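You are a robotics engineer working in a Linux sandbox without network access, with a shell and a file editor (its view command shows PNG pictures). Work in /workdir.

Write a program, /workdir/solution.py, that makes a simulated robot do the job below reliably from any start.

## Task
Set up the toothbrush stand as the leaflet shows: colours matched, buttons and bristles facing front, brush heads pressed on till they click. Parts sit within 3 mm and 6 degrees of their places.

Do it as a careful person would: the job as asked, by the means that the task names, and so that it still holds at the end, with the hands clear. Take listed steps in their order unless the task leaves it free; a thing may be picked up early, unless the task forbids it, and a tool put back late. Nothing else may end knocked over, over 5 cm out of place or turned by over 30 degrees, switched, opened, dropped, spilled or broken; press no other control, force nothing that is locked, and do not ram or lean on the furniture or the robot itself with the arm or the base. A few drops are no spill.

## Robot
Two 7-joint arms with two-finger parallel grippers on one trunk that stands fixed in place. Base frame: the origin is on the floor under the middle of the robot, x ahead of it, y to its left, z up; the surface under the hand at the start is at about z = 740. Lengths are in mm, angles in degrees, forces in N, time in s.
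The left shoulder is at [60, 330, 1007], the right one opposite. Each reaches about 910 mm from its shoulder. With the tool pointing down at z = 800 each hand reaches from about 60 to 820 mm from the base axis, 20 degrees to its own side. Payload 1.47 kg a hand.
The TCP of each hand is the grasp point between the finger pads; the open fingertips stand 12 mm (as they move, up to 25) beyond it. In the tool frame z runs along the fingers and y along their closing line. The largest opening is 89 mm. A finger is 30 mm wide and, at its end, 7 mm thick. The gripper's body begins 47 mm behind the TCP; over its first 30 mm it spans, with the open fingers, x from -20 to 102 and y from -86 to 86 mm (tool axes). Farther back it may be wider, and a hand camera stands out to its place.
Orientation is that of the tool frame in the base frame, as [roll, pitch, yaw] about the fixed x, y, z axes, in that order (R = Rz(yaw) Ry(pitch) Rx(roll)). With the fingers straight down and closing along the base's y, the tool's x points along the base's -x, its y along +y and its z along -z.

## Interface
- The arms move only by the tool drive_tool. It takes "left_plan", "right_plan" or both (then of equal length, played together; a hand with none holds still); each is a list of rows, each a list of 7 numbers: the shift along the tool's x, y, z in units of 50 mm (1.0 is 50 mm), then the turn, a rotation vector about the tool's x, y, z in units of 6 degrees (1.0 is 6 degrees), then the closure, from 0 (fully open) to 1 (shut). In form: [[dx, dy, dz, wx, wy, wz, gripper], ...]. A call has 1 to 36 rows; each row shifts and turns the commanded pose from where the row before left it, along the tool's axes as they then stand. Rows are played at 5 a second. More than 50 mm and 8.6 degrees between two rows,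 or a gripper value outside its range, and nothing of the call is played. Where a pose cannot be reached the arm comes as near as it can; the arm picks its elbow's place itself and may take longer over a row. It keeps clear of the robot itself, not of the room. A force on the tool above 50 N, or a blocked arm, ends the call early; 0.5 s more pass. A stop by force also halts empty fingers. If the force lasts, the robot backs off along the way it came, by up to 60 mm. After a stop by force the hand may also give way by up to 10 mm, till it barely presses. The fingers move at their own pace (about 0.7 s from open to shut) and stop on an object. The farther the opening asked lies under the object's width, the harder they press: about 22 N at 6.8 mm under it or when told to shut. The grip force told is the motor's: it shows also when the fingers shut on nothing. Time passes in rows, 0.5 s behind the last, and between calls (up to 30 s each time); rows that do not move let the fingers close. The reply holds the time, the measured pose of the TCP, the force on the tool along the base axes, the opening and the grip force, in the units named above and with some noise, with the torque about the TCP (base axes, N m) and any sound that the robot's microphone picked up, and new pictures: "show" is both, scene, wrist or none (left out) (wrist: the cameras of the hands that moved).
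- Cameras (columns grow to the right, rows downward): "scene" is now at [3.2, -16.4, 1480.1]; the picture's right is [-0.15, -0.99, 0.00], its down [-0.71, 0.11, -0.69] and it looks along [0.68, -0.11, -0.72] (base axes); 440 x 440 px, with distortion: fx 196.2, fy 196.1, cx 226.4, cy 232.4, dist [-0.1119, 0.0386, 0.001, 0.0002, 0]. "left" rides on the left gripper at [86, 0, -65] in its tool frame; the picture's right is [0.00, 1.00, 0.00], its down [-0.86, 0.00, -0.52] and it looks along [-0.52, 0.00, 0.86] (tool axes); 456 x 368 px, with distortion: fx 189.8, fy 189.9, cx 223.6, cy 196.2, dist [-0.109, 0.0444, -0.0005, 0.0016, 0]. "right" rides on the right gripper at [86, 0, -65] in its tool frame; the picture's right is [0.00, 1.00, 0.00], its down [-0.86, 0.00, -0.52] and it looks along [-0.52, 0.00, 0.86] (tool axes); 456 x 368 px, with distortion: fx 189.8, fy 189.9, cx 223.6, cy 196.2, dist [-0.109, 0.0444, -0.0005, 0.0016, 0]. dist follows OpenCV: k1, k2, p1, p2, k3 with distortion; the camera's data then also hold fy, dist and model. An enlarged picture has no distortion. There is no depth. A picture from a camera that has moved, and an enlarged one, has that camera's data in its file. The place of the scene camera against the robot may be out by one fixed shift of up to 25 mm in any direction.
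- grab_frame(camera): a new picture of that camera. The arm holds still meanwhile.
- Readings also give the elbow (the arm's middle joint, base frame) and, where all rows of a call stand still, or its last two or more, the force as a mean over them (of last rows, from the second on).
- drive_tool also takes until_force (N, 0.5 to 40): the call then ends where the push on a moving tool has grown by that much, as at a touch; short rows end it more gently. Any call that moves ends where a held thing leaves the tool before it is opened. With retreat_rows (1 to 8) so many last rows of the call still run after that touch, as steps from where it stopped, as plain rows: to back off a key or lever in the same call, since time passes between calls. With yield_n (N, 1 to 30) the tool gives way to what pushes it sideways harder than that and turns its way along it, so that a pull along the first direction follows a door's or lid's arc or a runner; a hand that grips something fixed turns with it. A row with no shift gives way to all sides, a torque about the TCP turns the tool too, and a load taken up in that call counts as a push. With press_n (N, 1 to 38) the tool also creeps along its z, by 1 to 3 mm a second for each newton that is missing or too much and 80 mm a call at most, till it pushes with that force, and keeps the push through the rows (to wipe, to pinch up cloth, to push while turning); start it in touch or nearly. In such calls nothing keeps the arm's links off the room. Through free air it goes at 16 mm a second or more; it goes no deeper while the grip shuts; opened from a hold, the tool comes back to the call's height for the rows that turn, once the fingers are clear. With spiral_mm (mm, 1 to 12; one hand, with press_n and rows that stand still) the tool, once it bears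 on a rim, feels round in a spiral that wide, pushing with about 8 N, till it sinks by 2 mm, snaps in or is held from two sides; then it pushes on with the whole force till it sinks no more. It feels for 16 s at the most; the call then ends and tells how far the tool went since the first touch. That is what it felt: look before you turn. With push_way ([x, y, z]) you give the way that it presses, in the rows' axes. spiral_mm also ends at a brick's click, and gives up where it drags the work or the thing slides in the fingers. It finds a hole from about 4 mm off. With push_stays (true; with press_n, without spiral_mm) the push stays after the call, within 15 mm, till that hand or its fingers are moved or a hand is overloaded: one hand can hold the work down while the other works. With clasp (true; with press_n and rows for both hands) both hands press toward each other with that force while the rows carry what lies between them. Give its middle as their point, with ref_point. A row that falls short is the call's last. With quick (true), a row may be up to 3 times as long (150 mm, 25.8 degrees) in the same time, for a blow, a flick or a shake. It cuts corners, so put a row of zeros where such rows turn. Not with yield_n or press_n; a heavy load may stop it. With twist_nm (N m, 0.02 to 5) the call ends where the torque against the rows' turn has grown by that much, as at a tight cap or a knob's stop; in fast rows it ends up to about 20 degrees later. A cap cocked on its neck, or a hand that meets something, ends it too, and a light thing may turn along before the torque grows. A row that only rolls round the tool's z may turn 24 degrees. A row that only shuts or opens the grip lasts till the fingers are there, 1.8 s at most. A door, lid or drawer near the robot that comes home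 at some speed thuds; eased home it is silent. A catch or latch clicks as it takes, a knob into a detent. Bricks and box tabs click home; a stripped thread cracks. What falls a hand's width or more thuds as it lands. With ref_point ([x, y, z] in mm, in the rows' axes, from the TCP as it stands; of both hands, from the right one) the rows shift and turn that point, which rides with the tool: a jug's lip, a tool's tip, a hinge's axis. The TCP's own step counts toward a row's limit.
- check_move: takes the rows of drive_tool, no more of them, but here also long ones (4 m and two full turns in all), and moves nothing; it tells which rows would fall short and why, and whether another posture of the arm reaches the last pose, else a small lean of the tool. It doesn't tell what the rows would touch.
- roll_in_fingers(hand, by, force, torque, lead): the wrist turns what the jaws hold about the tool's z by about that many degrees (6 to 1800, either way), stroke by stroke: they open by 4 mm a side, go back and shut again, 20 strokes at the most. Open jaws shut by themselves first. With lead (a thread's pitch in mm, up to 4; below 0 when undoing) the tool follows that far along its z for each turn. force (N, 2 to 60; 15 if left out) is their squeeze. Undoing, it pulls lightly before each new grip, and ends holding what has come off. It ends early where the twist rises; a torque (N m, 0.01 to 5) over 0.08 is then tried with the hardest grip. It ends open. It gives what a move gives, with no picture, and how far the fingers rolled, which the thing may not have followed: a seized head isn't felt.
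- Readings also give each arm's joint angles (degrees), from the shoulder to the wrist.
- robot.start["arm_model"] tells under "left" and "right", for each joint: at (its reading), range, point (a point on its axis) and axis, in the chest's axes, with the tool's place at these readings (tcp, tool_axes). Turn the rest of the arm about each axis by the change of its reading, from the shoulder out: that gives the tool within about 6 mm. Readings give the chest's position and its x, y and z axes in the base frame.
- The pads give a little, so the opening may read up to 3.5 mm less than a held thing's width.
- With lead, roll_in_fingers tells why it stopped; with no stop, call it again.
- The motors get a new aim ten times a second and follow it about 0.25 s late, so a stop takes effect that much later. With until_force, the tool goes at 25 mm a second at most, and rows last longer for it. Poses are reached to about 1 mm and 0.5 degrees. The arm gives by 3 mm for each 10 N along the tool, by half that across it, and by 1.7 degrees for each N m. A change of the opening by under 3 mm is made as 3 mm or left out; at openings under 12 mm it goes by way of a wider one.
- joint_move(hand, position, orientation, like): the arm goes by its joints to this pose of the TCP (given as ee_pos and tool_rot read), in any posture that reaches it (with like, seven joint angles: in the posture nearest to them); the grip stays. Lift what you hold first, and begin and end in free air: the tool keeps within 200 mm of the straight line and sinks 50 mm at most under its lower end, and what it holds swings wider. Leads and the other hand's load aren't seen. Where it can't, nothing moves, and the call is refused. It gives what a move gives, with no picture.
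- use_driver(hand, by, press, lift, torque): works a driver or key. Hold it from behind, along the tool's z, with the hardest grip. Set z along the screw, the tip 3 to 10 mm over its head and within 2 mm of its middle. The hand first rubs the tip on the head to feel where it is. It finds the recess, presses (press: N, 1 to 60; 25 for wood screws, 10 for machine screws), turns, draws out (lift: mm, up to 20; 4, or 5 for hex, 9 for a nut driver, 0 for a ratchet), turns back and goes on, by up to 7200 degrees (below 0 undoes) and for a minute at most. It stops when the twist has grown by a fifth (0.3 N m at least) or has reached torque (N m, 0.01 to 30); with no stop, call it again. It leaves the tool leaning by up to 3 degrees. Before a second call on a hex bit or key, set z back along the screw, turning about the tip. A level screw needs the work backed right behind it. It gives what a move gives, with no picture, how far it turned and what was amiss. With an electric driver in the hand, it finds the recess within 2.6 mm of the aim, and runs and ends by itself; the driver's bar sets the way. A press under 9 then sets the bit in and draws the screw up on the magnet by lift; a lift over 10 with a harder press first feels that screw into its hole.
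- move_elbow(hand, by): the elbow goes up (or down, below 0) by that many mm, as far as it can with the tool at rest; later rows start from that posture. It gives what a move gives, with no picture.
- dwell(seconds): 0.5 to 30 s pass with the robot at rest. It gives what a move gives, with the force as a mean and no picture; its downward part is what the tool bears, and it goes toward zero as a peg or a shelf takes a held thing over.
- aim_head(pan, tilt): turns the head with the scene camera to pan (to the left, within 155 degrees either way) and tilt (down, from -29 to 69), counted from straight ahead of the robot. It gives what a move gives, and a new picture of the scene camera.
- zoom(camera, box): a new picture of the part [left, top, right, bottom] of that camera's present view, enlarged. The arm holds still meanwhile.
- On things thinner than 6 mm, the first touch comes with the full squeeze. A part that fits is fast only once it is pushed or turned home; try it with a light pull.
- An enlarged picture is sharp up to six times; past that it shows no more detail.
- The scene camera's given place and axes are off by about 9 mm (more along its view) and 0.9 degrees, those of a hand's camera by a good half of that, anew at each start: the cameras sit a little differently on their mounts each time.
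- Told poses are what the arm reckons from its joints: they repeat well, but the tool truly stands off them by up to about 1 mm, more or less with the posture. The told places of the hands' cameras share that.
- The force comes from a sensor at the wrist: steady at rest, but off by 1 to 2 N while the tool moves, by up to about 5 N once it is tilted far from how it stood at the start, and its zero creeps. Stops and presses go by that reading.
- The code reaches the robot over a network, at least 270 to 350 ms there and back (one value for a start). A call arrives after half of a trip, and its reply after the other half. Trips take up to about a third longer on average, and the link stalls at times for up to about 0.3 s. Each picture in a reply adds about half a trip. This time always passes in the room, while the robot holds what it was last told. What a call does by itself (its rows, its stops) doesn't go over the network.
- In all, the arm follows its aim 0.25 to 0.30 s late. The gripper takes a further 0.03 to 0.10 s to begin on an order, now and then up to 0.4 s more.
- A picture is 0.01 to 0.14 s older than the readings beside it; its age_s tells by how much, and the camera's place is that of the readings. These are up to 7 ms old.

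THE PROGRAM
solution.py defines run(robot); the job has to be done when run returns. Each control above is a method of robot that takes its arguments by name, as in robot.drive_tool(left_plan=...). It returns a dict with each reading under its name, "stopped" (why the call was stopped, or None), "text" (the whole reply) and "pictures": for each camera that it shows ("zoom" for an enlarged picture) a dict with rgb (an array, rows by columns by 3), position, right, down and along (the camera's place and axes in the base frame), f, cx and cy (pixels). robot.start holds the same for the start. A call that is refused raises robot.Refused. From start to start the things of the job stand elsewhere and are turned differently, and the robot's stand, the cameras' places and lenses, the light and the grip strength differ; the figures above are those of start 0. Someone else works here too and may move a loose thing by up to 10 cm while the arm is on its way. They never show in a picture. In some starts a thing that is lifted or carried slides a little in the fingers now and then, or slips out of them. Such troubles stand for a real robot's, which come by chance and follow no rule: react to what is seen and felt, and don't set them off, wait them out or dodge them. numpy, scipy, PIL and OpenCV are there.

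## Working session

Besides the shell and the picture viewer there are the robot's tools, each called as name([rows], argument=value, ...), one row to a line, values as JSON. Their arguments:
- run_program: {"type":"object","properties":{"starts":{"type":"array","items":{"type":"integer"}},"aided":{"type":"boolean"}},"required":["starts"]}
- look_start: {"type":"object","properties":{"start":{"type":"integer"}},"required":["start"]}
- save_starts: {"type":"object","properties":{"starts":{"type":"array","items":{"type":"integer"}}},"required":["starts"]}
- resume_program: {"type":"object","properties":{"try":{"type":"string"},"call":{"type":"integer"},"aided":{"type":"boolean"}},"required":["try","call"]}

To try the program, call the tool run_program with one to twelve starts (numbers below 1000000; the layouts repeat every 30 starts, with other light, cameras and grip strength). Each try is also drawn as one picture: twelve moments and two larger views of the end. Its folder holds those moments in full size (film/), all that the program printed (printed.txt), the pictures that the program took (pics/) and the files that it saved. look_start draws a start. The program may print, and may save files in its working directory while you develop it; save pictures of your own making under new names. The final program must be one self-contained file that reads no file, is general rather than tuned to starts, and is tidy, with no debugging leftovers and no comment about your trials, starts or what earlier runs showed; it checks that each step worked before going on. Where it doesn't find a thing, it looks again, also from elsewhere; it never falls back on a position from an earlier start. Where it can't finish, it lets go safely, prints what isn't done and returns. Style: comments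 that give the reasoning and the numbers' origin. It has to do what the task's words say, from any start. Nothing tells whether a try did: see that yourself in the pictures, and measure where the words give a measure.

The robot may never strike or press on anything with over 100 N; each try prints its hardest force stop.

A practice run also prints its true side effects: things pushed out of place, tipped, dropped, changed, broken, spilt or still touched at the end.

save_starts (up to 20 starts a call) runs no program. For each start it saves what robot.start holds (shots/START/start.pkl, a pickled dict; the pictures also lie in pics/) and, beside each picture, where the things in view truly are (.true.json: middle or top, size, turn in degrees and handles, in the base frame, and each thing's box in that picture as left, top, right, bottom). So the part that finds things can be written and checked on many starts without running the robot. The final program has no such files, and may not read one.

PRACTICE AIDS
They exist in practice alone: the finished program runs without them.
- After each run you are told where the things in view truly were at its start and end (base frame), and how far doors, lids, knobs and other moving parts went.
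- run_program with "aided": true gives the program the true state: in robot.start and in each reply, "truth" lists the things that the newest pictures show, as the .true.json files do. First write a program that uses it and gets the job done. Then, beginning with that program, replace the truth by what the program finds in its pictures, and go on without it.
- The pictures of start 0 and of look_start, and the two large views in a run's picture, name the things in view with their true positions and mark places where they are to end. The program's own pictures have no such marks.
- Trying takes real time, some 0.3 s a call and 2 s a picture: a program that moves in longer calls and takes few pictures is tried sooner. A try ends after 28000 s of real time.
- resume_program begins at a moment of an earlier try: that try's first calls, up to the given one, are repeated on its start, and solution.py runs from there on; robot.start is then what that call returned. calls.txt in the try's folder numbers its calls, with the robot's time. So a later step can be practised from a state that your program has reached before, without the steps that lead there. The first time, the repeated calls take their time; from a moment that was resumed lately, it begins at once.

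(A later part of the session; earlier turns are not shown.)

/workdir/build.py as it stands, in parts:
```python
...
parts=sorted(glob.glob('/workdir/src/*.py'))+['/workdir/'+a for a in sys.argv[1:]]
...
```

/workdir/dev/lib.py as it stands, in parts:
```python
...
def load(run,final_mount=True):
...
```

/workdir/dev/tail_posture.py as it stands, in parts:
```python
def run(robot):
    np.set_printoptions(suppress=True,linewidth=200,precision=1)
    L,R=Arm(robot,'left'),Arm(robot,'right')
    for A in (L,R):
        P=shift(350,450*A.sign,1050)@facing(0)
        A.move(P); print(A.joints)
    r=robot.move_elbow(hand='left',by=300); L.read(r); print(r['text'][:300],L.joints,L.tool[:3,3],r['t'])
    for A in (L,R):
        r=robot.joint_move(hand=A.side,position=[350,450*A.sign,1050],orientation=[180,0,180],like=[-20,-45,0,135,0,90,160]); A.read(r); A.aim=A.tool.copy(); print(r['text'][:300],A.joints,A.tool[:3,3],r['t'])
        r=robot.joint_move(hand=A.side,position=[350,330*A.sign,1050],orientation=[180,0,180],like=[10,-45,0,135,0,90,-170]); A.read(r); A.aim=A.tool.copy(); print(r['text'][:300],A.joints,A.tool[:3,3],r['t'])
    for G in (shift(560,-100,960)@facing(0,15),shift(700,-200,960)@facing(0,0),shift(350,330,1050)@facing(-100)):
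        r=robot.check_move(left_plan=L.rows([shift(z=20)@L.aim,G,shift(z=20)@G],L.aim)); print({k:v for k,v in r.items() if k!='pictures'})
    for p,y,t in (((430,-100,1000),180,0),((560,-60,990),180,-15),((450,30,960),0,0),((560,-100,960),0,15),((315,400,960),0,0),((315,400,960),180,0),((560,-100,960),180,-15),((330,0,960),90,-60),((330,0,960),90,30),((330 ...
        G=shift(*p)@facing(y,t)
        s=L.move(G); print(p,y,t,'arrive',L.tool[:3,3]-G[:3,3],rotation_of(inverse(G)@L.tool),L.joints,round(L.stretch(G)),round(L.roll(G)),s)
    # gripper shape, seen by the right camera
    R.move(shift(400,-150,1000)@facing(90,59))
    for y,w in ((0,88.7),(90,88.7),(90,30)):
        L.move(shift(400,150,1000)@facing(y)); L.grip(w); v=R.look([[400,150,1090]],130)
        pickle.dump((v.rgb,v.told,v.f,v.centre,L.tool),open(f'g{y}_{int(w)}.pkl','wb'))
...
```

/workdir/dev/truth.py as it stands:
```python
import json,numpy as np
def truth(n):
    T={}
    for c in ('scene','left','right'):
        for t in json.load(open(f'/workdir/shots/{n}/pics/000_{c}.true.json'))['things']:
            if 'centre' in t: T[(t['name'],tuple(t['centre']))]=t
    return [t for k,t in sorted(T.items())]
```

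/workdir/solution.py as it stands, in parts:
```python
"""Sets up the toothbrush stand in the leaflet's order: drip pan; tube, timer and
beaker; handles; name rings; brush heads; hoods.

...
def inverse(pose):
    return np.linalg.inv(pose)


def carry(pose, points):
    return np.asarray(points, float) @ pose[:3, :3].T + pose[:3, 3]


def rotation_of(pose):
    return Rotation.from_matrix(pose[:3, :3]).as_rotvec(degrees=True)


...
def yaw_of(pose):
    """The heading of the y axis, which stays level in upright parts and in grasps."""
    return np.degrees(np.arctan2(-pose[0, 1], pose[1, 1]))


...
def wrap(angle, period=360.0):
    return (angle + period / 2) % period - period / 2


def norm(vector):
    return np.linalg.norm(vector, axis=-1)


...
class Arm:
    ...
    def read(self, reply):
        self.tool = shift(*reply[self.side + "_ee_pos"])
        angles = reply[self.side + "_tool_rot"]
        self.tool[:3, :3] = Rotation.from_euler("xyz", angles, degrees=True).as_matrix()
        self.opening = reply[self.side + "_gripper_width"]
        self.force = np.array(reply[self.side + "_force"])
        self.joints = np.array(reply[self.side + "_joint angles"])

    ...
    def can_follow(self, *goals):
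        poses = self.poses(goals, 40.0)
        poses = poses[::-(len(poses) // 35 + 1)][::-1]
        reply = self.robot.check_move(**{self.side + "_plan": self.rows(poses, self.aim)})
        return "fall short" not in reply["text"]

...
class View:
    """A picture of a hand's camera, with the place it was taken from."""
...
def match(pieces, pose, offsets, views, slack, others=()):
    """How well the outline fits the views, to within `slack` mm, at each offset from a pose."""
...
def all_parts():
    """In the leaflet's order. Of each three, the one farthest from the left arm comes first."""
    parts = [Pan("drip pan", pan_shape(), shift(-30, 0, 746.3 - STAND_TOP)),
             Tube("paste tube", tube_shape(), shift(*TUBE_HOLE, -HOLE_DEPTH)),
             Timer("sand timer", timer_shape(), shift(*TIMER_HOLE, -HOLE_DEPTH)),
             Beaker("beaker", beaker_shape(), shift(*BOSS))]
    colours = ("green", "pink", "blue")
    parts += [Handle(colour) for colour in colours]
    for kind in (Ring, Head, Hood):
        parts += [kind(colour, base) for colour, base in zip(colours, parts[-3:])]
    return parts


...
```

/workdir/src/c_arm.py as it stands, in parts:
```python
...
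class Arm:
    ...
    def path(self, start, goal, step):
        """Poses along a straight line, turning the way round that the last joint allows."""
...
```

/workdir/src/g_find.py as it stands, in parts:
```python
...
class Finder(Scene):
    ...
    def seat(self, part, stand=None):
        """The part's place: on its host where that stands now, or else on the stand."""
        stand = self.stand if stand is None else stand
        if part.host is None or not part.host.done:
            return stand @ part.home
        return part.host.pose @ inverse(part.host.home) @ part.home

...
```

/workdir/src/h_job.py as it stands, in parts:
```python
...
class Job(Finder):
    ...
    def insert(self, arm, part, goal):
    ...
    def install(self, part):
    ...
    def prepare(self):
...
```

```bash
cd /workdir && cat src/f_scene.py src/g_find.py
```

```text
# ---------------------------------------------------------------- the scene: moving in it

RIMS = 757.0             # the trays' rims, sockets and pedestals reach no higher


class Scene:
    """What is known to stand where, and moves that keep clear of it."""

    def __init__(self, robot):
        self.robot = robot
        self.arms = [Arm(robot, "right"), Arm(robot, "left")]
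        self.parts = all_parts()
        self.top = stand_top()
        self.stand = None
        self.fixed = np.vstack([STAND_BODY.skin(8.0), self.top[-1].skin(5.0), LEAFLET.skin(15.0)])

    def placed(self, but=()):
        return [part for part in self.parts if part.pose is not None and part not in but]

    def others(self, *but):
        """What can hide a part from a camera."""
        things = [(part.pieces, part.pose) for part in self.placed(but) if part.sure]
        return things + [([STAND_BODY, LEAFLET], self.stand)]

    def cloud(self, *but):
        return np.vstack([carry(self.stand, self.fixed)]
                         + [carry(part.pose, part.cloud) for part in self.placed(but)])

    @staticmethod
    def room(pieces, pose, cloud):
        """The gap between pieces and a cloud of points, up to 30 mm; below 0 they overlap."""
        local = carry(inverse(pose), cloud)
        gap = 30.0
        for piece in pieces:
            near = local[norm(local - piece.middle) < piece.radius + gap]
            if len(near):
                gap = min(gap, (near @ piece.faces[:, :3].T + piece.faces[:, 3]).max(1).min())
        return gap

    @staticmethod
    def lowest(pieces, pose):
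        return min(carry(pose, piece.points)[:, 2].min() for piece in pieces)

    def route(self, arm, goal):
        """Up, across and down to the goal, as low as is clear, since a part that slips
        should fall little. With a load, a detour past the front may allow a lower way."""
        start = arm.aim
        cloud = self.cloud(arm.load)
        hand = hand_pieces(round(arm.opening))
        load = arm.load.pieces if arm.load else []

        def clear(pose):
            solids = [(hand, pose)] + ([(load, pose @ arm.held)] if load else [])
            return all(self.lowest(*solid) > RIMS + 3 and self.room(*solid, cloud) > 9 for solid in solids)

        def crossing(z, back):
            ends = [placed_at(pose, (*pose[:2, 3], z)) for pose in (start, goal)]
            front = min(start[0, 3], goal[0, 3]) - back
            detour = [placed_at(pose, (front, *pose[1:3, 3])) for pose in ends] if back else []
            return [ends[0], *detour, ends[1]]

        for z in np.arange(min(start[2, 3], goal[2, 3]), 1200, 15.0):
            for back in (0, 70, 120) if load else (0,):
                corners = crossing(z, back)
                # Where the crossing is lower than an end, the way to that end must be free too.
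                legs = [start] * int(z < start[2, 3]) + corners + [goal] * int(z < goal[2, 3])
                poses = (pose for a, b in zip(legs, legs[1:]) for pose in arm.path(a, b, 15.0))
                if all(arm.stretch(pose) > 200 and clear(pose) for pose in poses):
                    return corners + [goal]
        raise Setback("no clear way")

    def travel(self, arm, goal):
        for other in self.arms:
            if other is not arm and norm(other.tool[:3, 3] - other.park[:3, 3]) > 20:
                self.follow(other, self.route(other, other.park))
        route = self.route(arm, goal)
        # Once the upper arm has rolled this far, the shoulder soon meets a limit.
        if (abs(arm.joints[2]) > 75 and not arm.load) or not arm.can_follow(*route):
            self.follow(arm, self.route(arm, arm.park))
            arm.straighten()
            route = self.route(arm, goal)
            if not arm.can_follow(*route):
                raise Setback("out of reach")
        self.follow(arm, route)

    def follow(self, arm, route, **options):
        stopped = arm.move(*route, **options)
        if stopped:
            raise Setback(stopped)

    def view_of(self, arm, point, distance, yaw):
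        """A tool pose whose camera looks at a point from a distance, with about that heading.
        The point lies 18 degrees off the tool's axis, well clear of the fingers."""
        cloud = self.cloud()
        options = []
        for swing in range(-180, 180, 15):
            for tilt in range(-45, 46, 15):
                pose = shift(*point) @ facing(yaw + swing, tilt) @ turn(y=-18) @ shift(z=-distance) @ turn(y=18)
                pose = pose @ shift(*-np.array(CAMERA_PLACE))
                options.append((arm.strain(pose) + abs(swing) / 30 + abs(tilt) / 30, pose))
        for cost, pose in sorted(options, key=lambda option: option[0]):
            hand = hand_pieces(round(arm.opening))
            if cost < np.inf and all(self.room(hand, shift(z=up) @ pose, cloud) > 15 for up in (0, 40, 80, 120)):
                return pose
        raise Setback("no place to look from")

    def observe(self, arm, points, distance, yaw, margin=10.0):
        points = np.array(points, float)
        self.travel(arm, self.view_of(arm, (points.min(0) + points.max(0)) / 2, distance, yaw))
        return arm.look(points, margin)

    def find_stand(self, arm):
        """Looks over the table from on high until the stand's top is made out."""
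        keys = [("bright", (x, y, 0)) for x, y in ((30, -95), (30, 95), (32, 0), (85, 55), (-20, -36))]
        rests = [shift(z=STAND_TOP) @ turn(z=yaw) for yaw in range(-45, 46, 3)]
        for x, y in ((420, 60), (420, -60), (380, 250)):
            self.follow(arm, [shift(x, y * arm.sign, 1100) @ facing(10 * arm.sign)])
            views = [arm.look([(400, -230, STAND_TOP), (400, 260, STAND_TOP), (720, 0, STAND_TOP)] if y == 60 else None)]
            for pose in search(self.top, keys, rests, level_grid((300, 780), (-450, 300), 3), views, slack=3)[:1]:
                pose, found = fit(self.top, pose, views, (10, 10, 10, 1, 1, 4), 5)
                if found > 0.55:
                    self.stand = shift(*pose[:2, 3], STAND_TOP) @ turn(z=yaw_of(pose))
                    return
        raise Setback("the stand is not in sight")

    def calibrate(self, arm):
        """Fits the camera's mount and the stand's place together. Opposite headings tell a
        shifted camera from a shifted stand, two distances tell a tilted camera from a
        shifted one, and a sideways move tells a rolled camera from a turned stand."""
        corners = carry(self.stand, self.top[0].points)
        middle = corners.mean(0)
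        views = []
        for distance, yaw, aside in ((280, 15, 150), (280, 15, -40), (170, 15, 0), (190, 180, 0), (290, 180, 0)):
            point = middle + [0, aside * arm.sign, 0]
            self.travel(arm, self.view_of(arm, point, distance, yaw * arm.sign))
            views.append(arm.look(corners, 8))
        stand = self.stand

        def place(values, view):
            return view.camera @ inverse(nudge(values[6:])) @ inverse(view.camera) @ stand @ nudge(values[:6])

        spreads = (10, 10, 0.01, 0.01, 0.01, 3) + (6, 6, 6, 0.6, 0.6, 0.6)
        values, found = adjust(self.top, views, place, spreads, 12, pitch=3)
        if found < 0.7:
            raise Setback("the stand is not clear in the pictures")
        arm.mount = arm.mount @ nudge(values[6:])
        arm.stand = self.stand = stand @ nudge(values[:6])


# ---------------------------------------------------------------- the scene: finding the parts

SOCKETS = [box(None, (-2000, 2000), (-2000, 2000), (700, RIMS))], np.eye(4)
UPRIGHT = 20.0           # a part that leans less than this is gripped as if it stood
SEEN = 0.6               # the share of its outline that must fit for a part to count as seen


def apart(a, b, point=(0, 0, 0)):
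    """How far a point moves between two poses, and by how much they differ in turn."""
    return norm(carry(a, point) - carry(b, point)), norm(rotation_of(inverse(a) @ b))


class Finder(Scene):
    def screens(self, part, pose):
        """What can hide the part in that pose."""
        standing = part.socketed and lean_of(pose) < UPRIGHT and pose[2, 3] < RIMS - 5
        return self.others(part) + [SOCKETS] * int(standing)

    def measure(self, part, pose, views, reach=4.0, lean=None):
        """Fits a part near a pose. One that stands on a level surface cannot lean."""
        if lean is None:
            lean = 0.05 if lean_of(pose) < 1 else 6.0
        spin = 0.01 if not part.period else 10.0
        about = placed_at(pose, carry(pose, part.middle)) if lean_of(pose) > UPRIGHT else pose
        spreads = (4, 4, 2 if lean_of(pose) < UPRIGHT else 4, lean, lean, spin)
        return fit(part.pieces, pose, views, spreads, reach, self.screens(part, pose), about)

    def confirm(self, part, views, **options):
        pose, found = self.measure(part, part.pose, views, **options)
        part.sure = found > SEEN
        if part.sure:
            part.pose = pose
        return part.sure

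    def seek(self, part, views, centre, span, fallen):
        """Searches the views for the part, standing or fallen, within a span of a point."""
        places = level_grid((centre[0] - span, centre[0] + span), (centre[1] - span, centre[1] + span), 2.0)
        local = carry(inverse(self.stand), places)
        on_stand = (np.abs(local[:, 0] - 34) < 64) & (np.abs(local[:, 1]) < 115)
        levels = [((TABLE + TRAY) / 2, places[~on_stand]), (STAND_TOP, places[on_stand])]
        if isinstance(part, Ring) and not fallen:
            levels.append((PEDESTAL, places[~on_stand]))
        rests = part.fallen() if fallen else part.standing()
        starts = [] if fallen else [self.seat(part)]
        for z, spots in levels:
            if len(spots):
                others = self.screens(part, shift(z=z) @ rests[0]) if rests else []
                ranked = search(part.pieces, part.keys, [shift(z=z) @ rest for rest in rests], spots, views, others)
                starts += [pose for pose in ranked[:40] if self.is_free(part, pose)][:4]
        best = SEEN
        for start in starts:
            pose, found = self.measure(part, start, views, lean=8.0 if fallen else None)
            if found > best and self.is_free(part, pose):
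                best, part.pose, part.sure, part.faced = found, pose, True, False
        return part.sure

    def is_free(self, part, pose):
        """Whether no other part is known to take up that room."""
        middle = carry(pose, part.cloud).mean(0, keepdims=True)
        return all(self.room(other.pieces, other.pose, middle) > 0
                   for other in self.placed((part, part.host, part.base)) if other.sure)

    def seat(self, part, stand=None):
        """The part's place: on its host where that stands now, or else on the stand."""
        stand = self.stand if stand is None else stand
        if part.host is None or not part.host.done:
            return stand @ part.home
        return part.host.pose @ inverse(part.host.home) @ part.home

    def survey(self, x, y, again=0):
        """Looks at the table around a point of the stand's frame from three sides, other
        ones each time it is asked again, and brings the loose parts' places up to date."""
        centre = carry(self.stand, (x, y, 0))
        arm = self.arms[int(centre[1] > 0)]
        corners = [centre + (i * 140, j * 140, z - STAND_TOP) for i in (-1, 1) for j in (-1, 1) for z in (TABLE, 790)]
        views = [self.observe(arm, corners, 330, (yaw + 45 * again) * arm.sign, 0) for yaw in (20, 110, 200)]
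        self.take_stock(views, centre)

    def take_stock(self, views, centre):
        loose = [part for part in self.parts if not part.done]
        for part in loose:
            if part.sure and np.abs(part.pose[:2, 3] - centre[:2]).max() < 150 and not self.confirm(part, views):
                part.upset = True
        # Tall parts first: once known, they explain what they hide of the others.
        missing = sorted((part for part in loose if not part.sure), key=lambda part: -part.height)
        for fallen in (False, True):
            for part in missing:
                if not part.sure and (part.upset or not fallen) and self.seek(part, views, centre, 200, fallen):
                    self.settle(part, views)

    def settle(self, part, views):
        """Reads from the views what the outline leaves open."""
        others = self.screens(part, part.pose)
        if part.upset and part.end_up(views, others):
            part.upset = False
        if lean_of(part.pose) < UPRIGHT:
            part.faced |= part.face(views, others)

    def find(self, part, near=None):
        """Surveys first where the part was last, then ever farther from there."""
        first = np.array([-10.0, 290.0 * part.side]) if near is None else carry(inverse(self.stand), near)[:2]
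        areas = [(-10, 290), (-10, -290), (-70, 0), (-100, 480), (-100, -480), (170, 420), (170, -420)]
        areas.sort(key=lambda area: norm(area - first))
        if near is not None:
            areas.insert(0, np.clip(first, (-90, -480), (20, 480)))
        for again in range(2):
            for x, y in areas:
                try:
                    self.survey(x, y, again)
                except Setback:
                    continue
                if part.sure:
                    return
                part.upset = True
        raise Lost("it is nowhere to be seen")
```

```bash
cd /workdir && cat src/h_job.py dev/rec.py dev/lib.py dev/tail_survey.py build.py
```

```text
# ---------------------------------------------------------------- the job

GAP = 12.0               # how far short of its first touch a carried part stops


class Job(Finder):
    def grasp(self, part, pose, yaw, tilt):
        """The tool's pose in the part's frame for an upright part's grip. It is raised where
        the fingers would touch the surface that the part stands on."""
        tool = pose @ shift(*part.contact) @ facing(yaw, tilt) @ shift(z=part.bite - finger_reach(part.width))
        floor = self.floor(part, pose)
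        return inverse(pose) @ shift(z=max(0, floor + 0.7 - self.lowest(finger_pieces(part.width), tool))) @ tool

    def floor(self, part, pose):
        bottom = self.lowest(part.pieces, pose)
        return bottom if abs(bottom - STAND_TOP) < 4 else min(bottom, TRAY)

    def plan(self, part, grasps, goals, opening):
        """The easiest arm, grasp and goal among (cost, pose) options that is within reach
        and leaves the hand room, at both ends and on the way up from them."""
        hand = hand_pieces(round(opening))
        cloud = self.cloud(part, part.host)
        own = np.vstack([part.cloud] + ([carry(inverse(part.home) @ part.host.home, part.host.cloud)] if part.host else []))

        def crowding(tool):
            if self.lowest(hand[2:], tool) < RIMS:
                return np.inf
            room = min(self.room(hand, shift(z=up) @ tool, cloud) for up in (0, 15, 30, 50, 75, 100, 130))
            return 4 * ramp(room, 8, 0.5) if room > 0.5 else np.inf

        options = []
        for arm in self.arms:
            if arm.stand is None:
                continue
            for cost, grasp in grasps:
                pick = part.pose @ grasp
                cost += arm.strain(pick) + arm.strain(shift(z=60) @ pick) + 0.7 * (arm.sign != part.side)
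                if cost < np.inf and self.room(HAND, grasp, own if lean_of(part.pose) < UPRIGHT else part.cloud) > 3:
                    for extra, goal in goals:
                        place = goal @ grasp
                        twist = abs(arm.roll(place) - arm.roll(pick)) / 200
                        options.append((cost + extra + twist + arm.strain(shift(z=35) @ place), arm, grasp, goal))
        best, choice, picks = np.inf, None, {}
        for cost, arm, grasp, goal in sorted(options, key=lambda option: option[0])[:3000]:
            if cost >= best:
                break
            if id(grasp) not in picks:
                picks[id(grasp)] = crowding(part.pose @ grasp)
            cost += picks[id(grasp)]
            if cost < best:
                cost += crowding(goal @ grasp)
            if cost < best:
                best, choice = cost, (arm, grasp, goal)
        return choice

    def plan_home(self, part):
        grasps = [(cost + abs(tilt) / 10, self.grasp(part, part.pose, yaw, tilt))
                  for yaw, cost in part.grips.items() for tilt in range(-24, 25, 8)]
        period = 15 if not part.period else 180 if isinstance(part, Hood) else 360
        goals = [(0.0, self.seat(part) @ turn(z=yaw)) for yaw in range(0, 360, period)]
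        return self.plan(part, grasps, goals, part.width + part.leeway + 2)

    def approach(self, arm, part, grasp, opening):
        """Looks at the part from just above the grip. True if it lies as planned for."""
        planned = part.pose
        tool = planned @ grasp
        top = carry(planned, part.points)[:, 2].max()
        rise = top + 18 - self.lowest(finger_pieces(opening), tool)
        arm.closure = 1 - opening / FULL_OPENING
        self.travel(arm, shift(z=rise) @ tool)
        views = [arm.look(carry(planned, part.points), 14)]
        if not self.confirm(part, views, reach=5.0):
            raise Setback("it is no longer where it was")
        self.settle(part, views)
        distance, angle = apart(planned, part.pose, part.contact)
        return distance < 6 and angle < 12

    def pick(self, arm, part, grasp, widths):
        tool = part.pose @ grasp
        self.follow(arm, [placed_at(tool, (*tool[:2, 3], arm.aim[2, 3] - 5))])
        stopped = arm.move(tool, step=4, until_force=4)
        if stopped and arm.tool[2, 3] - tool[2, 3] > 2.5:
            raise Setback("the fingers met something")
        arm.grip(0)
        if not widths[0] < arm.opening < widths[1]:
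            raise Setback("the fingers closed on something else")
        held = inverse(arm.tool) @ part.pose
        arm.load, arm.held = part, shift(y=-carry(held, part.contact)[1]) @ held   # the fingers centre it
        part.pose, part.sure = None, False

    def in_hand(self, arm, view):
        """Measures the held part again: it may have slid or swung between the pads."""
        part = arm.load
        about = view.tool @ shift(*carry(arm.held, part.contact))
        spreads = (1.5, 0.3, 3, 0.5, 3, 2 if isinstance(part, Handle) else 0.2)
        best = 0.0
        for slide, swing in ((0, 0), (7, 0), (14, 0), (3, 9), (3, -9), (10, 9), (10, -9)):
            start = shift(z=-slide) @ about @ turn(y=swing) @ inverse(about) @ view.tool @ arm.held
            pose, found = fit(part.pieces, start, [view], spreads, 4, self.others(), about)
            if found > best + 0.03:
                best, held = found, inverse(view.tool) @ pose
            if best > 0.9:
                break
        if best < 0.45:
            return False
        arm.held = held
        return True

    def aim_at_seat(self, arm, part, goal):
        """Measures the held part and its place in one picture, so that the errors of arm and
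        camera drop out. Returns the tool's pose that puts the part in its place."""
        pose = arm.tool @ arm.held
        lower = part.points[part.points[:, 2] < part.contact[2] + 10]
        mouth = shift(*-part.travel * self.way(part)) @ goal
        points = np.vstack([carry(pose, lower), carry(pose, [part.contact]), mouth[:3, 3]]
                           + ([goal[:3, 3] - 12 * UP] if part.host else []))
        view = arm.look(points, 12 if part.host else 22)
        self.in_hand(arm, view)
        others = self.others(part.host) + [(part.pieces, view.tool @ arm.held)]
        if part.host:
            host = part.host
            about = placed_at(host.pose, goal[:3, 3])
            pose, found = fit(host.pieces, host.pose, [view], (1.5, 1.5, 0.2, 0.2, 0.2, 0.5), 2.5, others, about)
            if found > 0.3:
                host.pose = pose
            seat = self.seat(part)
        else:
            about = shift(*mouth[:3, 3])
            stand, found = fit(self.top, arm.stand, [view], (0.7, 0.7, 0.1, 0.01, 0.01, 0.1), 1.5, others, about)
            seat = self.seat(part, stand if found > 0.3 else arm.stand)
        pose = view.tool @ arm.held
        spin = yaw_of(pose) - yaw_of(seat)
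        period = 180 if isinstance(part, Hood) else 360
        spin -= wrap(spin, period) if part.period else 0
        return seat @ turn(z=spin) @ inverse(arm.held)

    def way(self, part):
        return self.stand[:3, :3] @ part.way

    def insert(self, arm, part, goal):
        way = self.way(part)
        for attempt in range(4):
            seated = self.aim_at_seat(arm, part, goal)

            def short(by):
                return shift(*-by * way) @ seated

            def remaining():
                return (seated[:3, 3] - arm.tool[:3, 3]) @ way

            # Corrections under 0.7 mm are ignored by an arm at rest, so they are made on the way.
            for gap in (8, 5, 3, 1.5):
                self.follow(arm, [short(part.travel + gap)], step=5, trust=0.5)
            stopped = arm.move(short(-2.5), step=1.0 if part.way[2] else 2.5, until_force=part.push)
            self.check_hold(arm, stopped)
            if isinstance(part, Head) and remaining() < 10:
                self.click(arm, short, remaining)
            elif remaining() > 2.5 and not part.host:
                stopped = arm.drive([[0.0] * 6 + [1.0]] * 5, press_n=8, spiral_mm=3,
                                    push_way=(arm.tool[:3, :3].T @ way).tolist())
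                arm.aim = arm.tool.copy()
                self.check_hold(arm, stopped)
            if remaining() < 2.5:
                return
            self.follow(arm, [shift(*-(part.travel + GAP - remaining()) * way) @ arm.aim], step=8)
        raise Setback("it does not go in")

    def click(self, arm, short, remaining):
        arm.heard = ""
        for force in (12, 22, 32):
            self.check_hold(arm, arm.move(short(-12), step=0.6, until_force=force))
            if "click" in arm.heard:
                break

    def check_hold(self, arm, stopped):
        if stopped and "left the tool" in stopped:
            raise Setback(stopped)

    def release(self, arm, opening):
        """Lets go, rises and looks whether the part has stayed as it was held."""
        part = arm.load
        part.pose, part.sure = arm.tool @ arm.held, True
        arm.load = None
        arm.grip(opening)
        top = carry(part.pose, part.points)[:, 2].max()
        rise = top + 18 - self.lowest(finger_pieces(opening), arm.tool)
        self.follow(arm, [shift(z=rise) @ arm.aim], step=15)
        view = arm.look(carry(part.pose, part.points), 14)
        if not self.confirm(part, [view], lean=1.5):
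            raise Setback("it did not stay")

    def at_home(self, part):
        seat = self.seat(part)
        distance = norm(carry(part.pose, (0, 0, part.height / 2)) - carry(seat, (0, 0, part.height / 2)))
        period = 180 if isinstance(part, Hood) else 360
        spin = abs(wrap(yaw_of(part.pose) - yaw_of(self.stand), period)) if part.period else 0
        return distance < 2.4 and spin < 4.5 and lean_of(part.pose) < 4.5

    def bring_home(self, part):
        opening = part.width + part.leeway
        for _ in range(4):
            choice = self.plan_home(part)
            if choice is None:
                raise Setback("no grip suits both its place and its seat")
            arm, grasp, goal = choice
            if self.approach(arm, part, grasp, opening) and part.faced:
                break
        self.pick(arm, part, grasp, (part.width - 3.5, part.width + 3.5))
        hover = shift(*-(part.travel + GAP) * self.way(part)) @ goal @ grasp
        self.travel(arm, hover)
        self.insert(arm, part, goal)
        self.release(arm, opening)

    def install(self, part):
        near = None
        for _ in range(8):
            try:
                if not part.sure:
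                    self.find(part, near)
                if not self.at_home(part):
                    self.bring_home(part)
                if self.at_home(part):
                    part.done = True
                    return
            except Setback as setback:
                print(f"{part.name}: {setback}")
                return

    def prepare(self):
        for arm in self.arms:
            self.follow(arm, [placed_at(arm.tool, (*arm.tool[:2, 3], 1080)), placed_at(arm.tool, arm.park[:3, 3])])
            arm.straighten()
        self.find_stand(self.arms[0])
        for arm in self.arms[::-1]:
            self.calibrate(arm)
            self.survey(-10, 290 * arm.sign)

import pickle as _pickle, time as _time, traceback as _tb
np.set_printoptions(suppress=True,linewidth=200,precision=2)
_VIEWS=[]
_oldinit=View.__init__
def _init(self,picture,arm):
    _oldinit(self,picture,arm); self.n=len(_VIEWS)
    _VIEWS.append(dict(pic={**picture,'rgb':cv2.imencode('.png',picture['rgb'])[1]},side=arm.side,tool=arm.tool.copy(),opening=arm.opening,mount=arm.mount.copy()))
View.__init__=_init
def six(p): return np.r_[p[:3,3],rotation_of(p)]
def _save(**kw): _pickle.dump(dict(views=_VIEWS,**kw),open('rec.pkl','wb'))
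import glob,sys,pickle,time
sys.path.insert(0,'/workdir'); sys.path.insert(0,'/workdir/dev')
for _p in sorted(glob.glob('/workdir/src/*.py')): exec(compile(open(_p).read(),_p,'exec'))
from montage import montage
from truth import truth
np.set_printoptions(suppress=True,precision=2,linewidth=200)
class FakeArm:
    def __init__(s,side): s.side=side; s.mount=np.eye(4)
    read=Arm.read
def old_views(run,arms):
    out=[]
    for s in pickle.load(open(f'/workdir/runs/{run}_start4/shots.pkl','rb')):
        a=arms[s['hand']]; a.read(s['r']); v=View(s['pic'],a); v.tag=s['tag']; out.append(v)
    return out
def draw(view,items,others=(),k=2,text=''):
    im=cv2.resize((np.clip(view.rgb,0,1)**.75*255).astype(np.uint8)[...,::-1].copy(),None,fx=k,fy=k,interpolation=cv2.INTER_CUBIC)
    for pieces,pose in items:
        o=Outline(pieces,pose,view,others)
        for p in view.pixels(o.points,o.local): cv2.circle(im,tuple(np.round(((p+.5)*k-.5)*16).astype(int)),16,(0,255,255),-1,cv2.LINE_AA,4)
    cv2.putText(im,text,(3,18),0,.6,(255,255,0),2)
    return im
def six(p): return np.r_[p[:3,3],rotation_of(p)]
class FakeRobot:
    def __init__(s,n=4): s.start=pickle.load(open(f'/workdir/shots/{n}/start.pkl','rb'))
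def load(run,final_mount=True):
    d=pickle.load(open(glob.glob(f'/workdir/runs/{run}/rec.pkl')[0],'rb'))
    sc=Scene(FakeRobot()) if 'Job' not in globals() else Job(FakeRobot())
    arms={a.side:a for a in sc.arms}; V=[]
    for h in arms: arms[h].mount=d['mounts'][h]
    sc.stand=d['stand']
    for r in d['views']:
        a=arms[r['side']]; a.tool=r['tool']; a.opening=r['opening']
        v=View({**r['pic'],'rgb':cv2.imdecode(r['pic']['rgb'],1)},a); v.n=len(V); V.append(v)
    return sc,V,d
def run(robot):
    sc=Scene(robot)
    try:
        for arm in sc.arms:
            sc.follow(arm,[placed_at(arm.tool,(*arm.tool[:2,3],1080)),placed_at(arm.tool,arm.park[:3,3])]); arm.straighten(); print(arm.joints)
        sc.find_stand(sc.arms[0]); print('stand',six(sc.stand))
        stands={}
        for arm in sc.arms:
            views=sc.calibrate(arm); print(arm.side,'mount',six(arm.mount),'stand',six(sc.stand),arm.joints); stands[arm.side]=sc.stand
            for v in views: P,q=fit(sc.top,sc.stand,[v],[2,2,2,.3,.3,.3],2); print('   ',six(v.tool)[:3],round(yaw_of(v.tool)),round(lean_of(v.tool)),six(inverse(sc.stand)@P),round(q,2))
            for v in sc.survey(arm,-10,290*arm.sign): print('   survey',v.n,six(v.tool)[:3],round(yaw_of(v.tool)),round(lean_of(v.tool)),arm.joints)
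    except Exception: print(_tb.format_exc())
    _save(mounts={a.side:a.mount for a in sc.arms},stand=sc.stand)
    print('cpu',_time.process_time())
import sys,glob
parts=sorted(glob.glob('/workdir/src/*.py'))+['/workdir/'+a for a in sys.argv[1:]]
open('/workdir/solution.py','w').write('\n\n\n'.join(open(p).read().strip('\n') for p in parts)+'\n')
```

```bash
cd /workdir && cat dev/truth.py && python3 -c "
import sys; sys.path.insert(0,'dev')
import pickle
d=pickle.load(open('shots/3/start.pkl','rb')); print(d.keys())
import json,glob
f=glob.glob('shots/3/pics/*scene*.true.json')[0]
print(json.dumps(json.load(open(f)))[:1500])
"; ls runs/010_start3; head -30 runs/010_start3/calls.txt
```

```text
import json,numpy as np
def truth(n):
    T={}
    for c in ('scene','left','right'):
        for t in json.load(open(f'/workdir/shots/{n}/pics/000_{c}.true.json'))['things']:
            if 'centre' in t: T[(t['name'],tuple(t['centre']))]=t
    return [t for k,t in sorted(T.items())]
dict_keys(['stopped', 'text', 't', 'left_ee_pos', 'left_tool_rot', 'left_force', 'left_torque', 'left_gripper_width', 'left_grip_force', 'left_joint angles', 'left_elbow', 'right_ee_pos', 'right_tool_rot', 'right_force', 'right_torque', 'right_gripper_width', 'right_grip_force', 'right_joint angles', 'right_elbow', 'chest position', 'chest axes', 'head pan, tilt', 'pictures', 'arm_model'])
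{"time_s": 0.0, "things": [{"name": "toothbrush handle", "centre": [515.0, 405.0, 821.0], "size": [27.0, 27.0, 154.0], "yaw": -115.0, "tilt": 0, "foot_top_z": [744.0, 898.0], "box": [145, 174, 160, 204]}, {"name": "name ring", "centre": [315.0, 325.0, 754.0], "size": [17.0, 17.0, 5.0], "yaw": -90.0, "tilt": 0, "foot_top_z": [751.0, 756.0]}, {"name": "bristle hood", "centre": [400.0, 433.0, 756.0], "size": [16.0, 19.0, 25.0], "yaw": 51.0, "tilt": 0, "foot_top_z": [744.0, 769.0], "box": [133, 220, 141, 229]}, {"name": "toothbrush handle", "centre": [515.0, 325.0, 821.0], "size": [27.0, 27.0, 154.0], "yaw": -75.0, "tilt": 0, "foot_top_z": [744.0, 898.0], "box": [167, 177, 180, 208]}, {"name": "name ring", "centre": [315.0, 485.0, 754.0], "size": [17.0, 17.0, 5.0], "yaw": -90.0, "tilt": 0, "foot_top_z": [751.0, 756.0]}, {"name": "bristle hood", "centre": [377.0, 325.0, 756.0], "size": [16.0, 19.0, 25.0], "yaw": -90.0, "tilt": 0, "foot_top_z": [744.0, 769.0], "box": [159, 231, 167, 240]}, {"name": "toothbrush handle", "centre": [515.0, 485.0, 821.0], "size": [27.0, 27.0, 154.0], "yaw": -60.0, "tilt": 0, "foot_top_z": [744.0, 898.0], "box": [124, 175, 140, 201]}, {"name": "name ring", "centre": [315.0, 405.0, 754.0], "size": [17.0, 17.0, 5.0], "yaw": -90.0, "tilt": 0, "foot_top_z": [751.0, 756.0]}, {"name": "bristle hood", "centre": [377.0, 485.0, 756.0], "size": [16.0, 19.0, 25.0], "yaw": -90.0, "tilt": 0, "foot_top_z": [744.0, 769.0], "box": [118, 222, 126, 232]}, {"name": "drip 
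calls.txt
film
film.png
pics
printed.txt
rec.pkl
solution.py
1 3.6 s drive_tool
2 5.5 s joint_move
3 7.5 s drive_tool
4 9.3 s joint_move
5 12.2 s drive_tool
6 12.5 s zoom
7 18.1 s check_move
8 20.0 s drive_tool
9 20.3 s zoom
10 20.8 s check_move
11 23.0 s drive_tool
12 23.3 s zoom
13 23.8 s check_move
14 25.8 s drive_tool
15 26.1 s zoom
16 26.6 s check_move
17 32.0 s drive_tool
18 32.3 s zoom
19 32.8 s check_move
20 34.8 s drive_tool
21 35.1 s zoom
22 36.5 s check_move
23 42.3 s drive_tool
24 42.6 s zoom
25 43.1 s check_move
26 46.8 s drive_tool
27 47.1 s zoom
28 47.5 s check_move
29 51.2 s drive_tool
30 51.5 s zoom
```

View /workdir/start0/pics/000_scene.png

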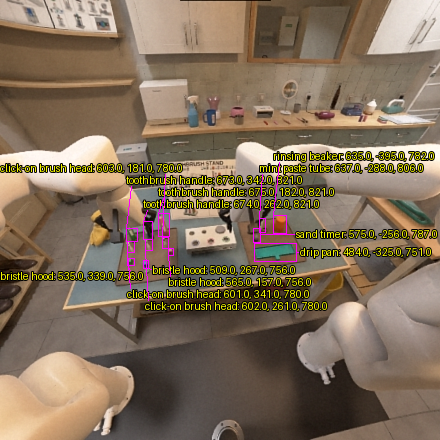

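```bash
cd /workdir && cat > dev/rec.py <<'EOF'
import pickle as _pickle, time as _time, traceback as _tb, copy as _copy, re as _re
np.set_printoptions(suppress=True,linewidth=200,precision=2)
_VIEWS=[]; _STATES=[]; _LOG=open('log.txt','w'); _G=dict(n=0,depth=0,truth=[],t=0,job=None)
def L(*a): print('  '*_G['depth']+' '.join(str(x) for x in a),file=_LOG,flush=True)
def six(p): return None if p is None else np.r_[p[:3,3],rotation_of(p)]
def _state():
    j=_G['job']
    return dict(stand=j.stand,parts=[(p.pose,p.sure,p.faced,p.done,p.upset) for p in j.parts],arms=[(a.mount,a.stand,j.parts.index(a.load) if a.load else None,a.held,a.tool,a.aim,a.opening) for a in j.arms])
_oldinit=View.__init__
def _init(self,picture,arm):
    _oldinit(self,picture,arm); self.n=len(_VIEWS)
    _VIEWS.append(dict(pic={**picture,'rgb':cv2.imencode('.png',picture['rgb'])[1]},side=arm.side,tool=arm.tool.copy(),opening=arm.opening,mount=arm.mount.copy(),state=_state(),truth=_G['truth'],call=_G['n']))
    L('view',self.n,'call',_G['n'])
View.__init__=_init
def _save(**kw):
    j=_G['job']; _pickle.dump(dict(views=_VIEWS,mounts={a.side:a.mount for a in j.arms},stand=j.stand,final=_state(),**kw),open('rec.pkl','wb'))
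class _Proxy:
    def __init__(s,r): s.r=r; s.start=r.start
    def __getattr__(s,name):
        def call(**kw):
            _G['n']+=1
            out=getattr(s.r,name)(**kw)
            _G['t']=out.get('t',_G['t'])
            if out.get('truth'):
                t=out['truth']; _G['truth']=t['things'] if isinstance(t,dict) else t
            if name=='check_move':
                if 'fall short' in out['text']: L('#',_G['n'],'check:',out['text'][:200].replace('\n',' | '))
            elif name!='zoom':
                side=kw.get('hand') or ('left' if 'left_plan' in kw else 'right')
                opts={k:v for k,v in kw.items() if k in('until_force','press_n','spiral_mm')}
                extra=[l for l in out['text'].split('\n') if not _re.match(r'(t:|left_|right_|chest|head pan|stopped|truth|$)',l)]
                L('#',_G['n'],'t',_G['t'],name[:5],side[0],len(kw.get(side+'_plan',[])),opts or '',np.array(out[side+'_ee_pos']),'F',np.array(out[side+'_force']),'w',out[side+'_gripper_width'],out['stopped'] or '',' | '.join(extra)[:300])
            return out
        return call
_NAMES={'pan':'drip pan','tube':'paste tube','timer':'sand timer','beaker':'beaker','handle':'toothbrush handle','ring':'name ring','head':'brush head','hood':'bristle hood'}
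def _true(part,pose):
    if pose is None or not _G['truth']: return ''
    key=_NAMES[type(part).__name__.lower()]; c=carry(pose,part.middle)
    ts=[t for t in _G['truth'] if key in t['name'] and 'centre' in t]
    if not ts: return 'true: -'
    t=min(ts,key=lambda t:norm(np.array(t['centre'])-c))
    return 'mine-true %s dyaw %.1f tilt %s'%(c-t['centre'],wrap(yaw_of(pose)-t['yaw']-90),t['tilt'])
def _fmt(x):
    if isinstance(x,np.ndarray) and x.shape==(4,4): return str(six(x))
    if isinstance(x,Part): return x.name
    if isinstance(x,Arm): return x.side
    if isinstance(x,View): return 'v%d'%x.n
    if isinstance(x,(list,tuple)): return '('+','.join(_fmt(y) for y in x[:5])+')'
    if isinstance(x,float): return '%.2f'%x
    return str(x)[:60]
def _trace(name,args=True,after=None):
    old=getattr(Job,name)
    def new(self,*a,**k):
        L('>',name,*([_fmt(x) for x in a] if args else [_fmt(x) for x in a if isinstance(x,(Part,Arm))])); _G['depth']+=1; t0=_time.process_time()
        try: out=old(self,*a,**k)
        except Exception as e:
            _G['depth']-=1; L('<',name,'RAISED',repr(e)); raise
        _G['depth']-=1; dt=_time.process_time()-t0
        extra=after(self,*a) if after else ''
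        if out is not None or extra or dt>3: L('<',name,_fmt(out),extra,'cpu %.1f'%dt if dt>1 else '')
        return out
    setattr(Job,name,new)
def _pp(self,part,*a):
    return '' if part.pose is None else 'pose %s yaw %.1f %s'%(six(part.pose),yaw_of(part.pose),_true(part,part.pose))
def _rel(self,part,*a):
    return '' if part.pose is None else 'off seat %s | off home %s'%(six(inverse(self.seat(part))@part.pose),six(inverse(self.stand@part.home)@part.pose))
for _n,_a,_f in (('install',1,None),('find',1,None),('survey',1,None),('seek',0,_pp),('confirm',0,_pp),('approach',0,None),('pick',0,lambda s,arm,*a:'held %s'%six(arm.held)),
        ('in_hand',0,lambda s,arm,v:'held %s %s'%(six(arm.held),_true(arm.load,v.tool@arm.held))),('aim_at_seat',0,None),('insert',0,None),('click',0,None),('release',0,None),('at_home',0,_rel),('plan',0,None),
        ('calibrate',1,lambda s,arm:'mount %s stand %s'%(six(arm.mount),six(arm.stand))),('stand_up',0,None),('put_down',0,None),('recover',0,None),('inspect',0,None),('close_look',0,None)):
    if hasattr(Job,_n): _trace(_n,_a,_f)
_oldfit=fit
def fit(*a,**k):
    pose,found=_oldfit(*a,**k); _G['found']=found
    if _G.get('fits'): L('fit',six(inverse(a[1])@pose),'%.2f'%found)
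    return pose,found
def _loud(name):
    old=getattr(Job,name)
    def new(self,*a,**k):
        was=_G.get('fits'); _G['fits']=1
        try: return old(self,*a,**k)
        finally: _G['fits']=was
    setattr(Job,name,new)
_loud('aim_at_seat'); _loud('confirm')
_oldjob=Job.__init__
def _jinit(self,robot): _G['job']=self; _oldjob(self,_Proxy(robot))
Job.__init__=_jinit
_oldrun=globals().get('run')
def run(robot):
    try: _oldrun(robot)
    except Exception: print(_tb.format_exc()); L(_tb.format_exc())
    _save(); L('cpu',_time.process_time(),'t',_G['t'])
EOF
cat > src/i_run.py <<'EOF'
def run(robot):
    job = Job(robot)
    job.prepare()
    for part in job.parts:
        job.install(part)
        if not part.done:
            break
EOF
python3 build.py dev/rec.py && python3 -c "import ast;ast.parse(open('solution.py').read())" && python3 -c "
import importlib.util as u,os
os.chdir('/tmp'); s=u.spec_from_file_location('s','/workdir/solution.py'); m=u.module_from_spec(s); s.loader.exec_module(m)"
```

```text
(no output)
```

run_program(starts=[3], aided=true)

```text
start 3: the program ran to its end; ended at 164 s after 75 calls; force stops 0; side effects: none; picture: runs/011_start3/film.png
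truly, at the start (base frame, mm): toothbrush handle middle [515.0, 405.0, 821.0], turned -115.0 degrees; name ring middle [315.0, 325.0, 754.0], turned -90.0 degrees; bristle hood middle [400.0, 433.0, 756.0], turned 51.0 degrees; toothbrush handle middle [515.0, 325.0, 821.0], turned -75.0 degrees; name ring middle [315.0, 485.0, 754.0], turned -90.0 degrees; bristle hood middle [377.0, 325.0, 756.0], turned -90.0 degrees; toothbrush handle middle [515.0, 485.0, 821.0], turned -60.0 degrees; name ring middle [315.0, 405.0, 754.0], turned -90.0 degrees; bristle hood middle [377.0, 485.0, 756.0], turned -90.0 degrees; drip pan middle [334.0, -175.0, 751.0], turned -90.0 degrees; mint paste tube middle [485.0, -95.0, 806.0], turned -90.0 degrees; sand timer middle [409.0, -195.0, 787.0], turned -112.0 degrees; rinsing beaker middle [485.0, -245.0, 782.0], turned -90.0 degrees; click-on brush head middle [443.0, 485.0, 780.0], turned -90.0 degrees; click-on brush head middle [443.0, 405.0, 780.0], turned -90.0 degrees; click-on brush head middle [443.0, 325.0, 780.0], turned -90.0 degrees
truly, at the end (base frame, mm): toothbrush handle middle [515.0, 405.0, 821.0], turned -115.0 degrees; name ring middle [315.0, 325.0, 754.0], turned -90.0 degrees; bristle hood middle [400.0, 433.0, 756.0], turned 51.0 degrees; toothbrush handle middle [515.0, 325.0, 821.0], turned -75.0 degrees; name ring middle [315.0, 485.0, 754.0], turned -90.0 degrees; bristle hood middle [377.0, 325.0, 756.0], turned -90.0 degrees; toothbrush handle middle [515.0, 485.0, 821.0], turned -60.0 degrees; name ring middle [315.0, 405.0, 754.0], turned -90.0 degrees; bristle hood middle [377.0, 485.0, 756.0], turned -90.0 degrees; drip pan middle [425.0, 116.0, 753.0], turned -91.0 degrees; mint paste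 tube middle [485.0, -95.0, 806.0], turned -90.0 degrees; sand timer middle [409.0, -195.0, 787.0], turned -113.0 degrees; rinsing beaker middle [485.0, -245.0, 782.0], turned -90.0 degrees; click-on brush head middle [443.0, 485.0, 780.0], turned -90.0 degrees; click-on brush head middle [443.0, 405.0, 780.0], turned -90.0 degrees; click-on brush head middle [443.0, 325.0, 780.0], turned -90.0 degrees
drip pan: it did not stay
```

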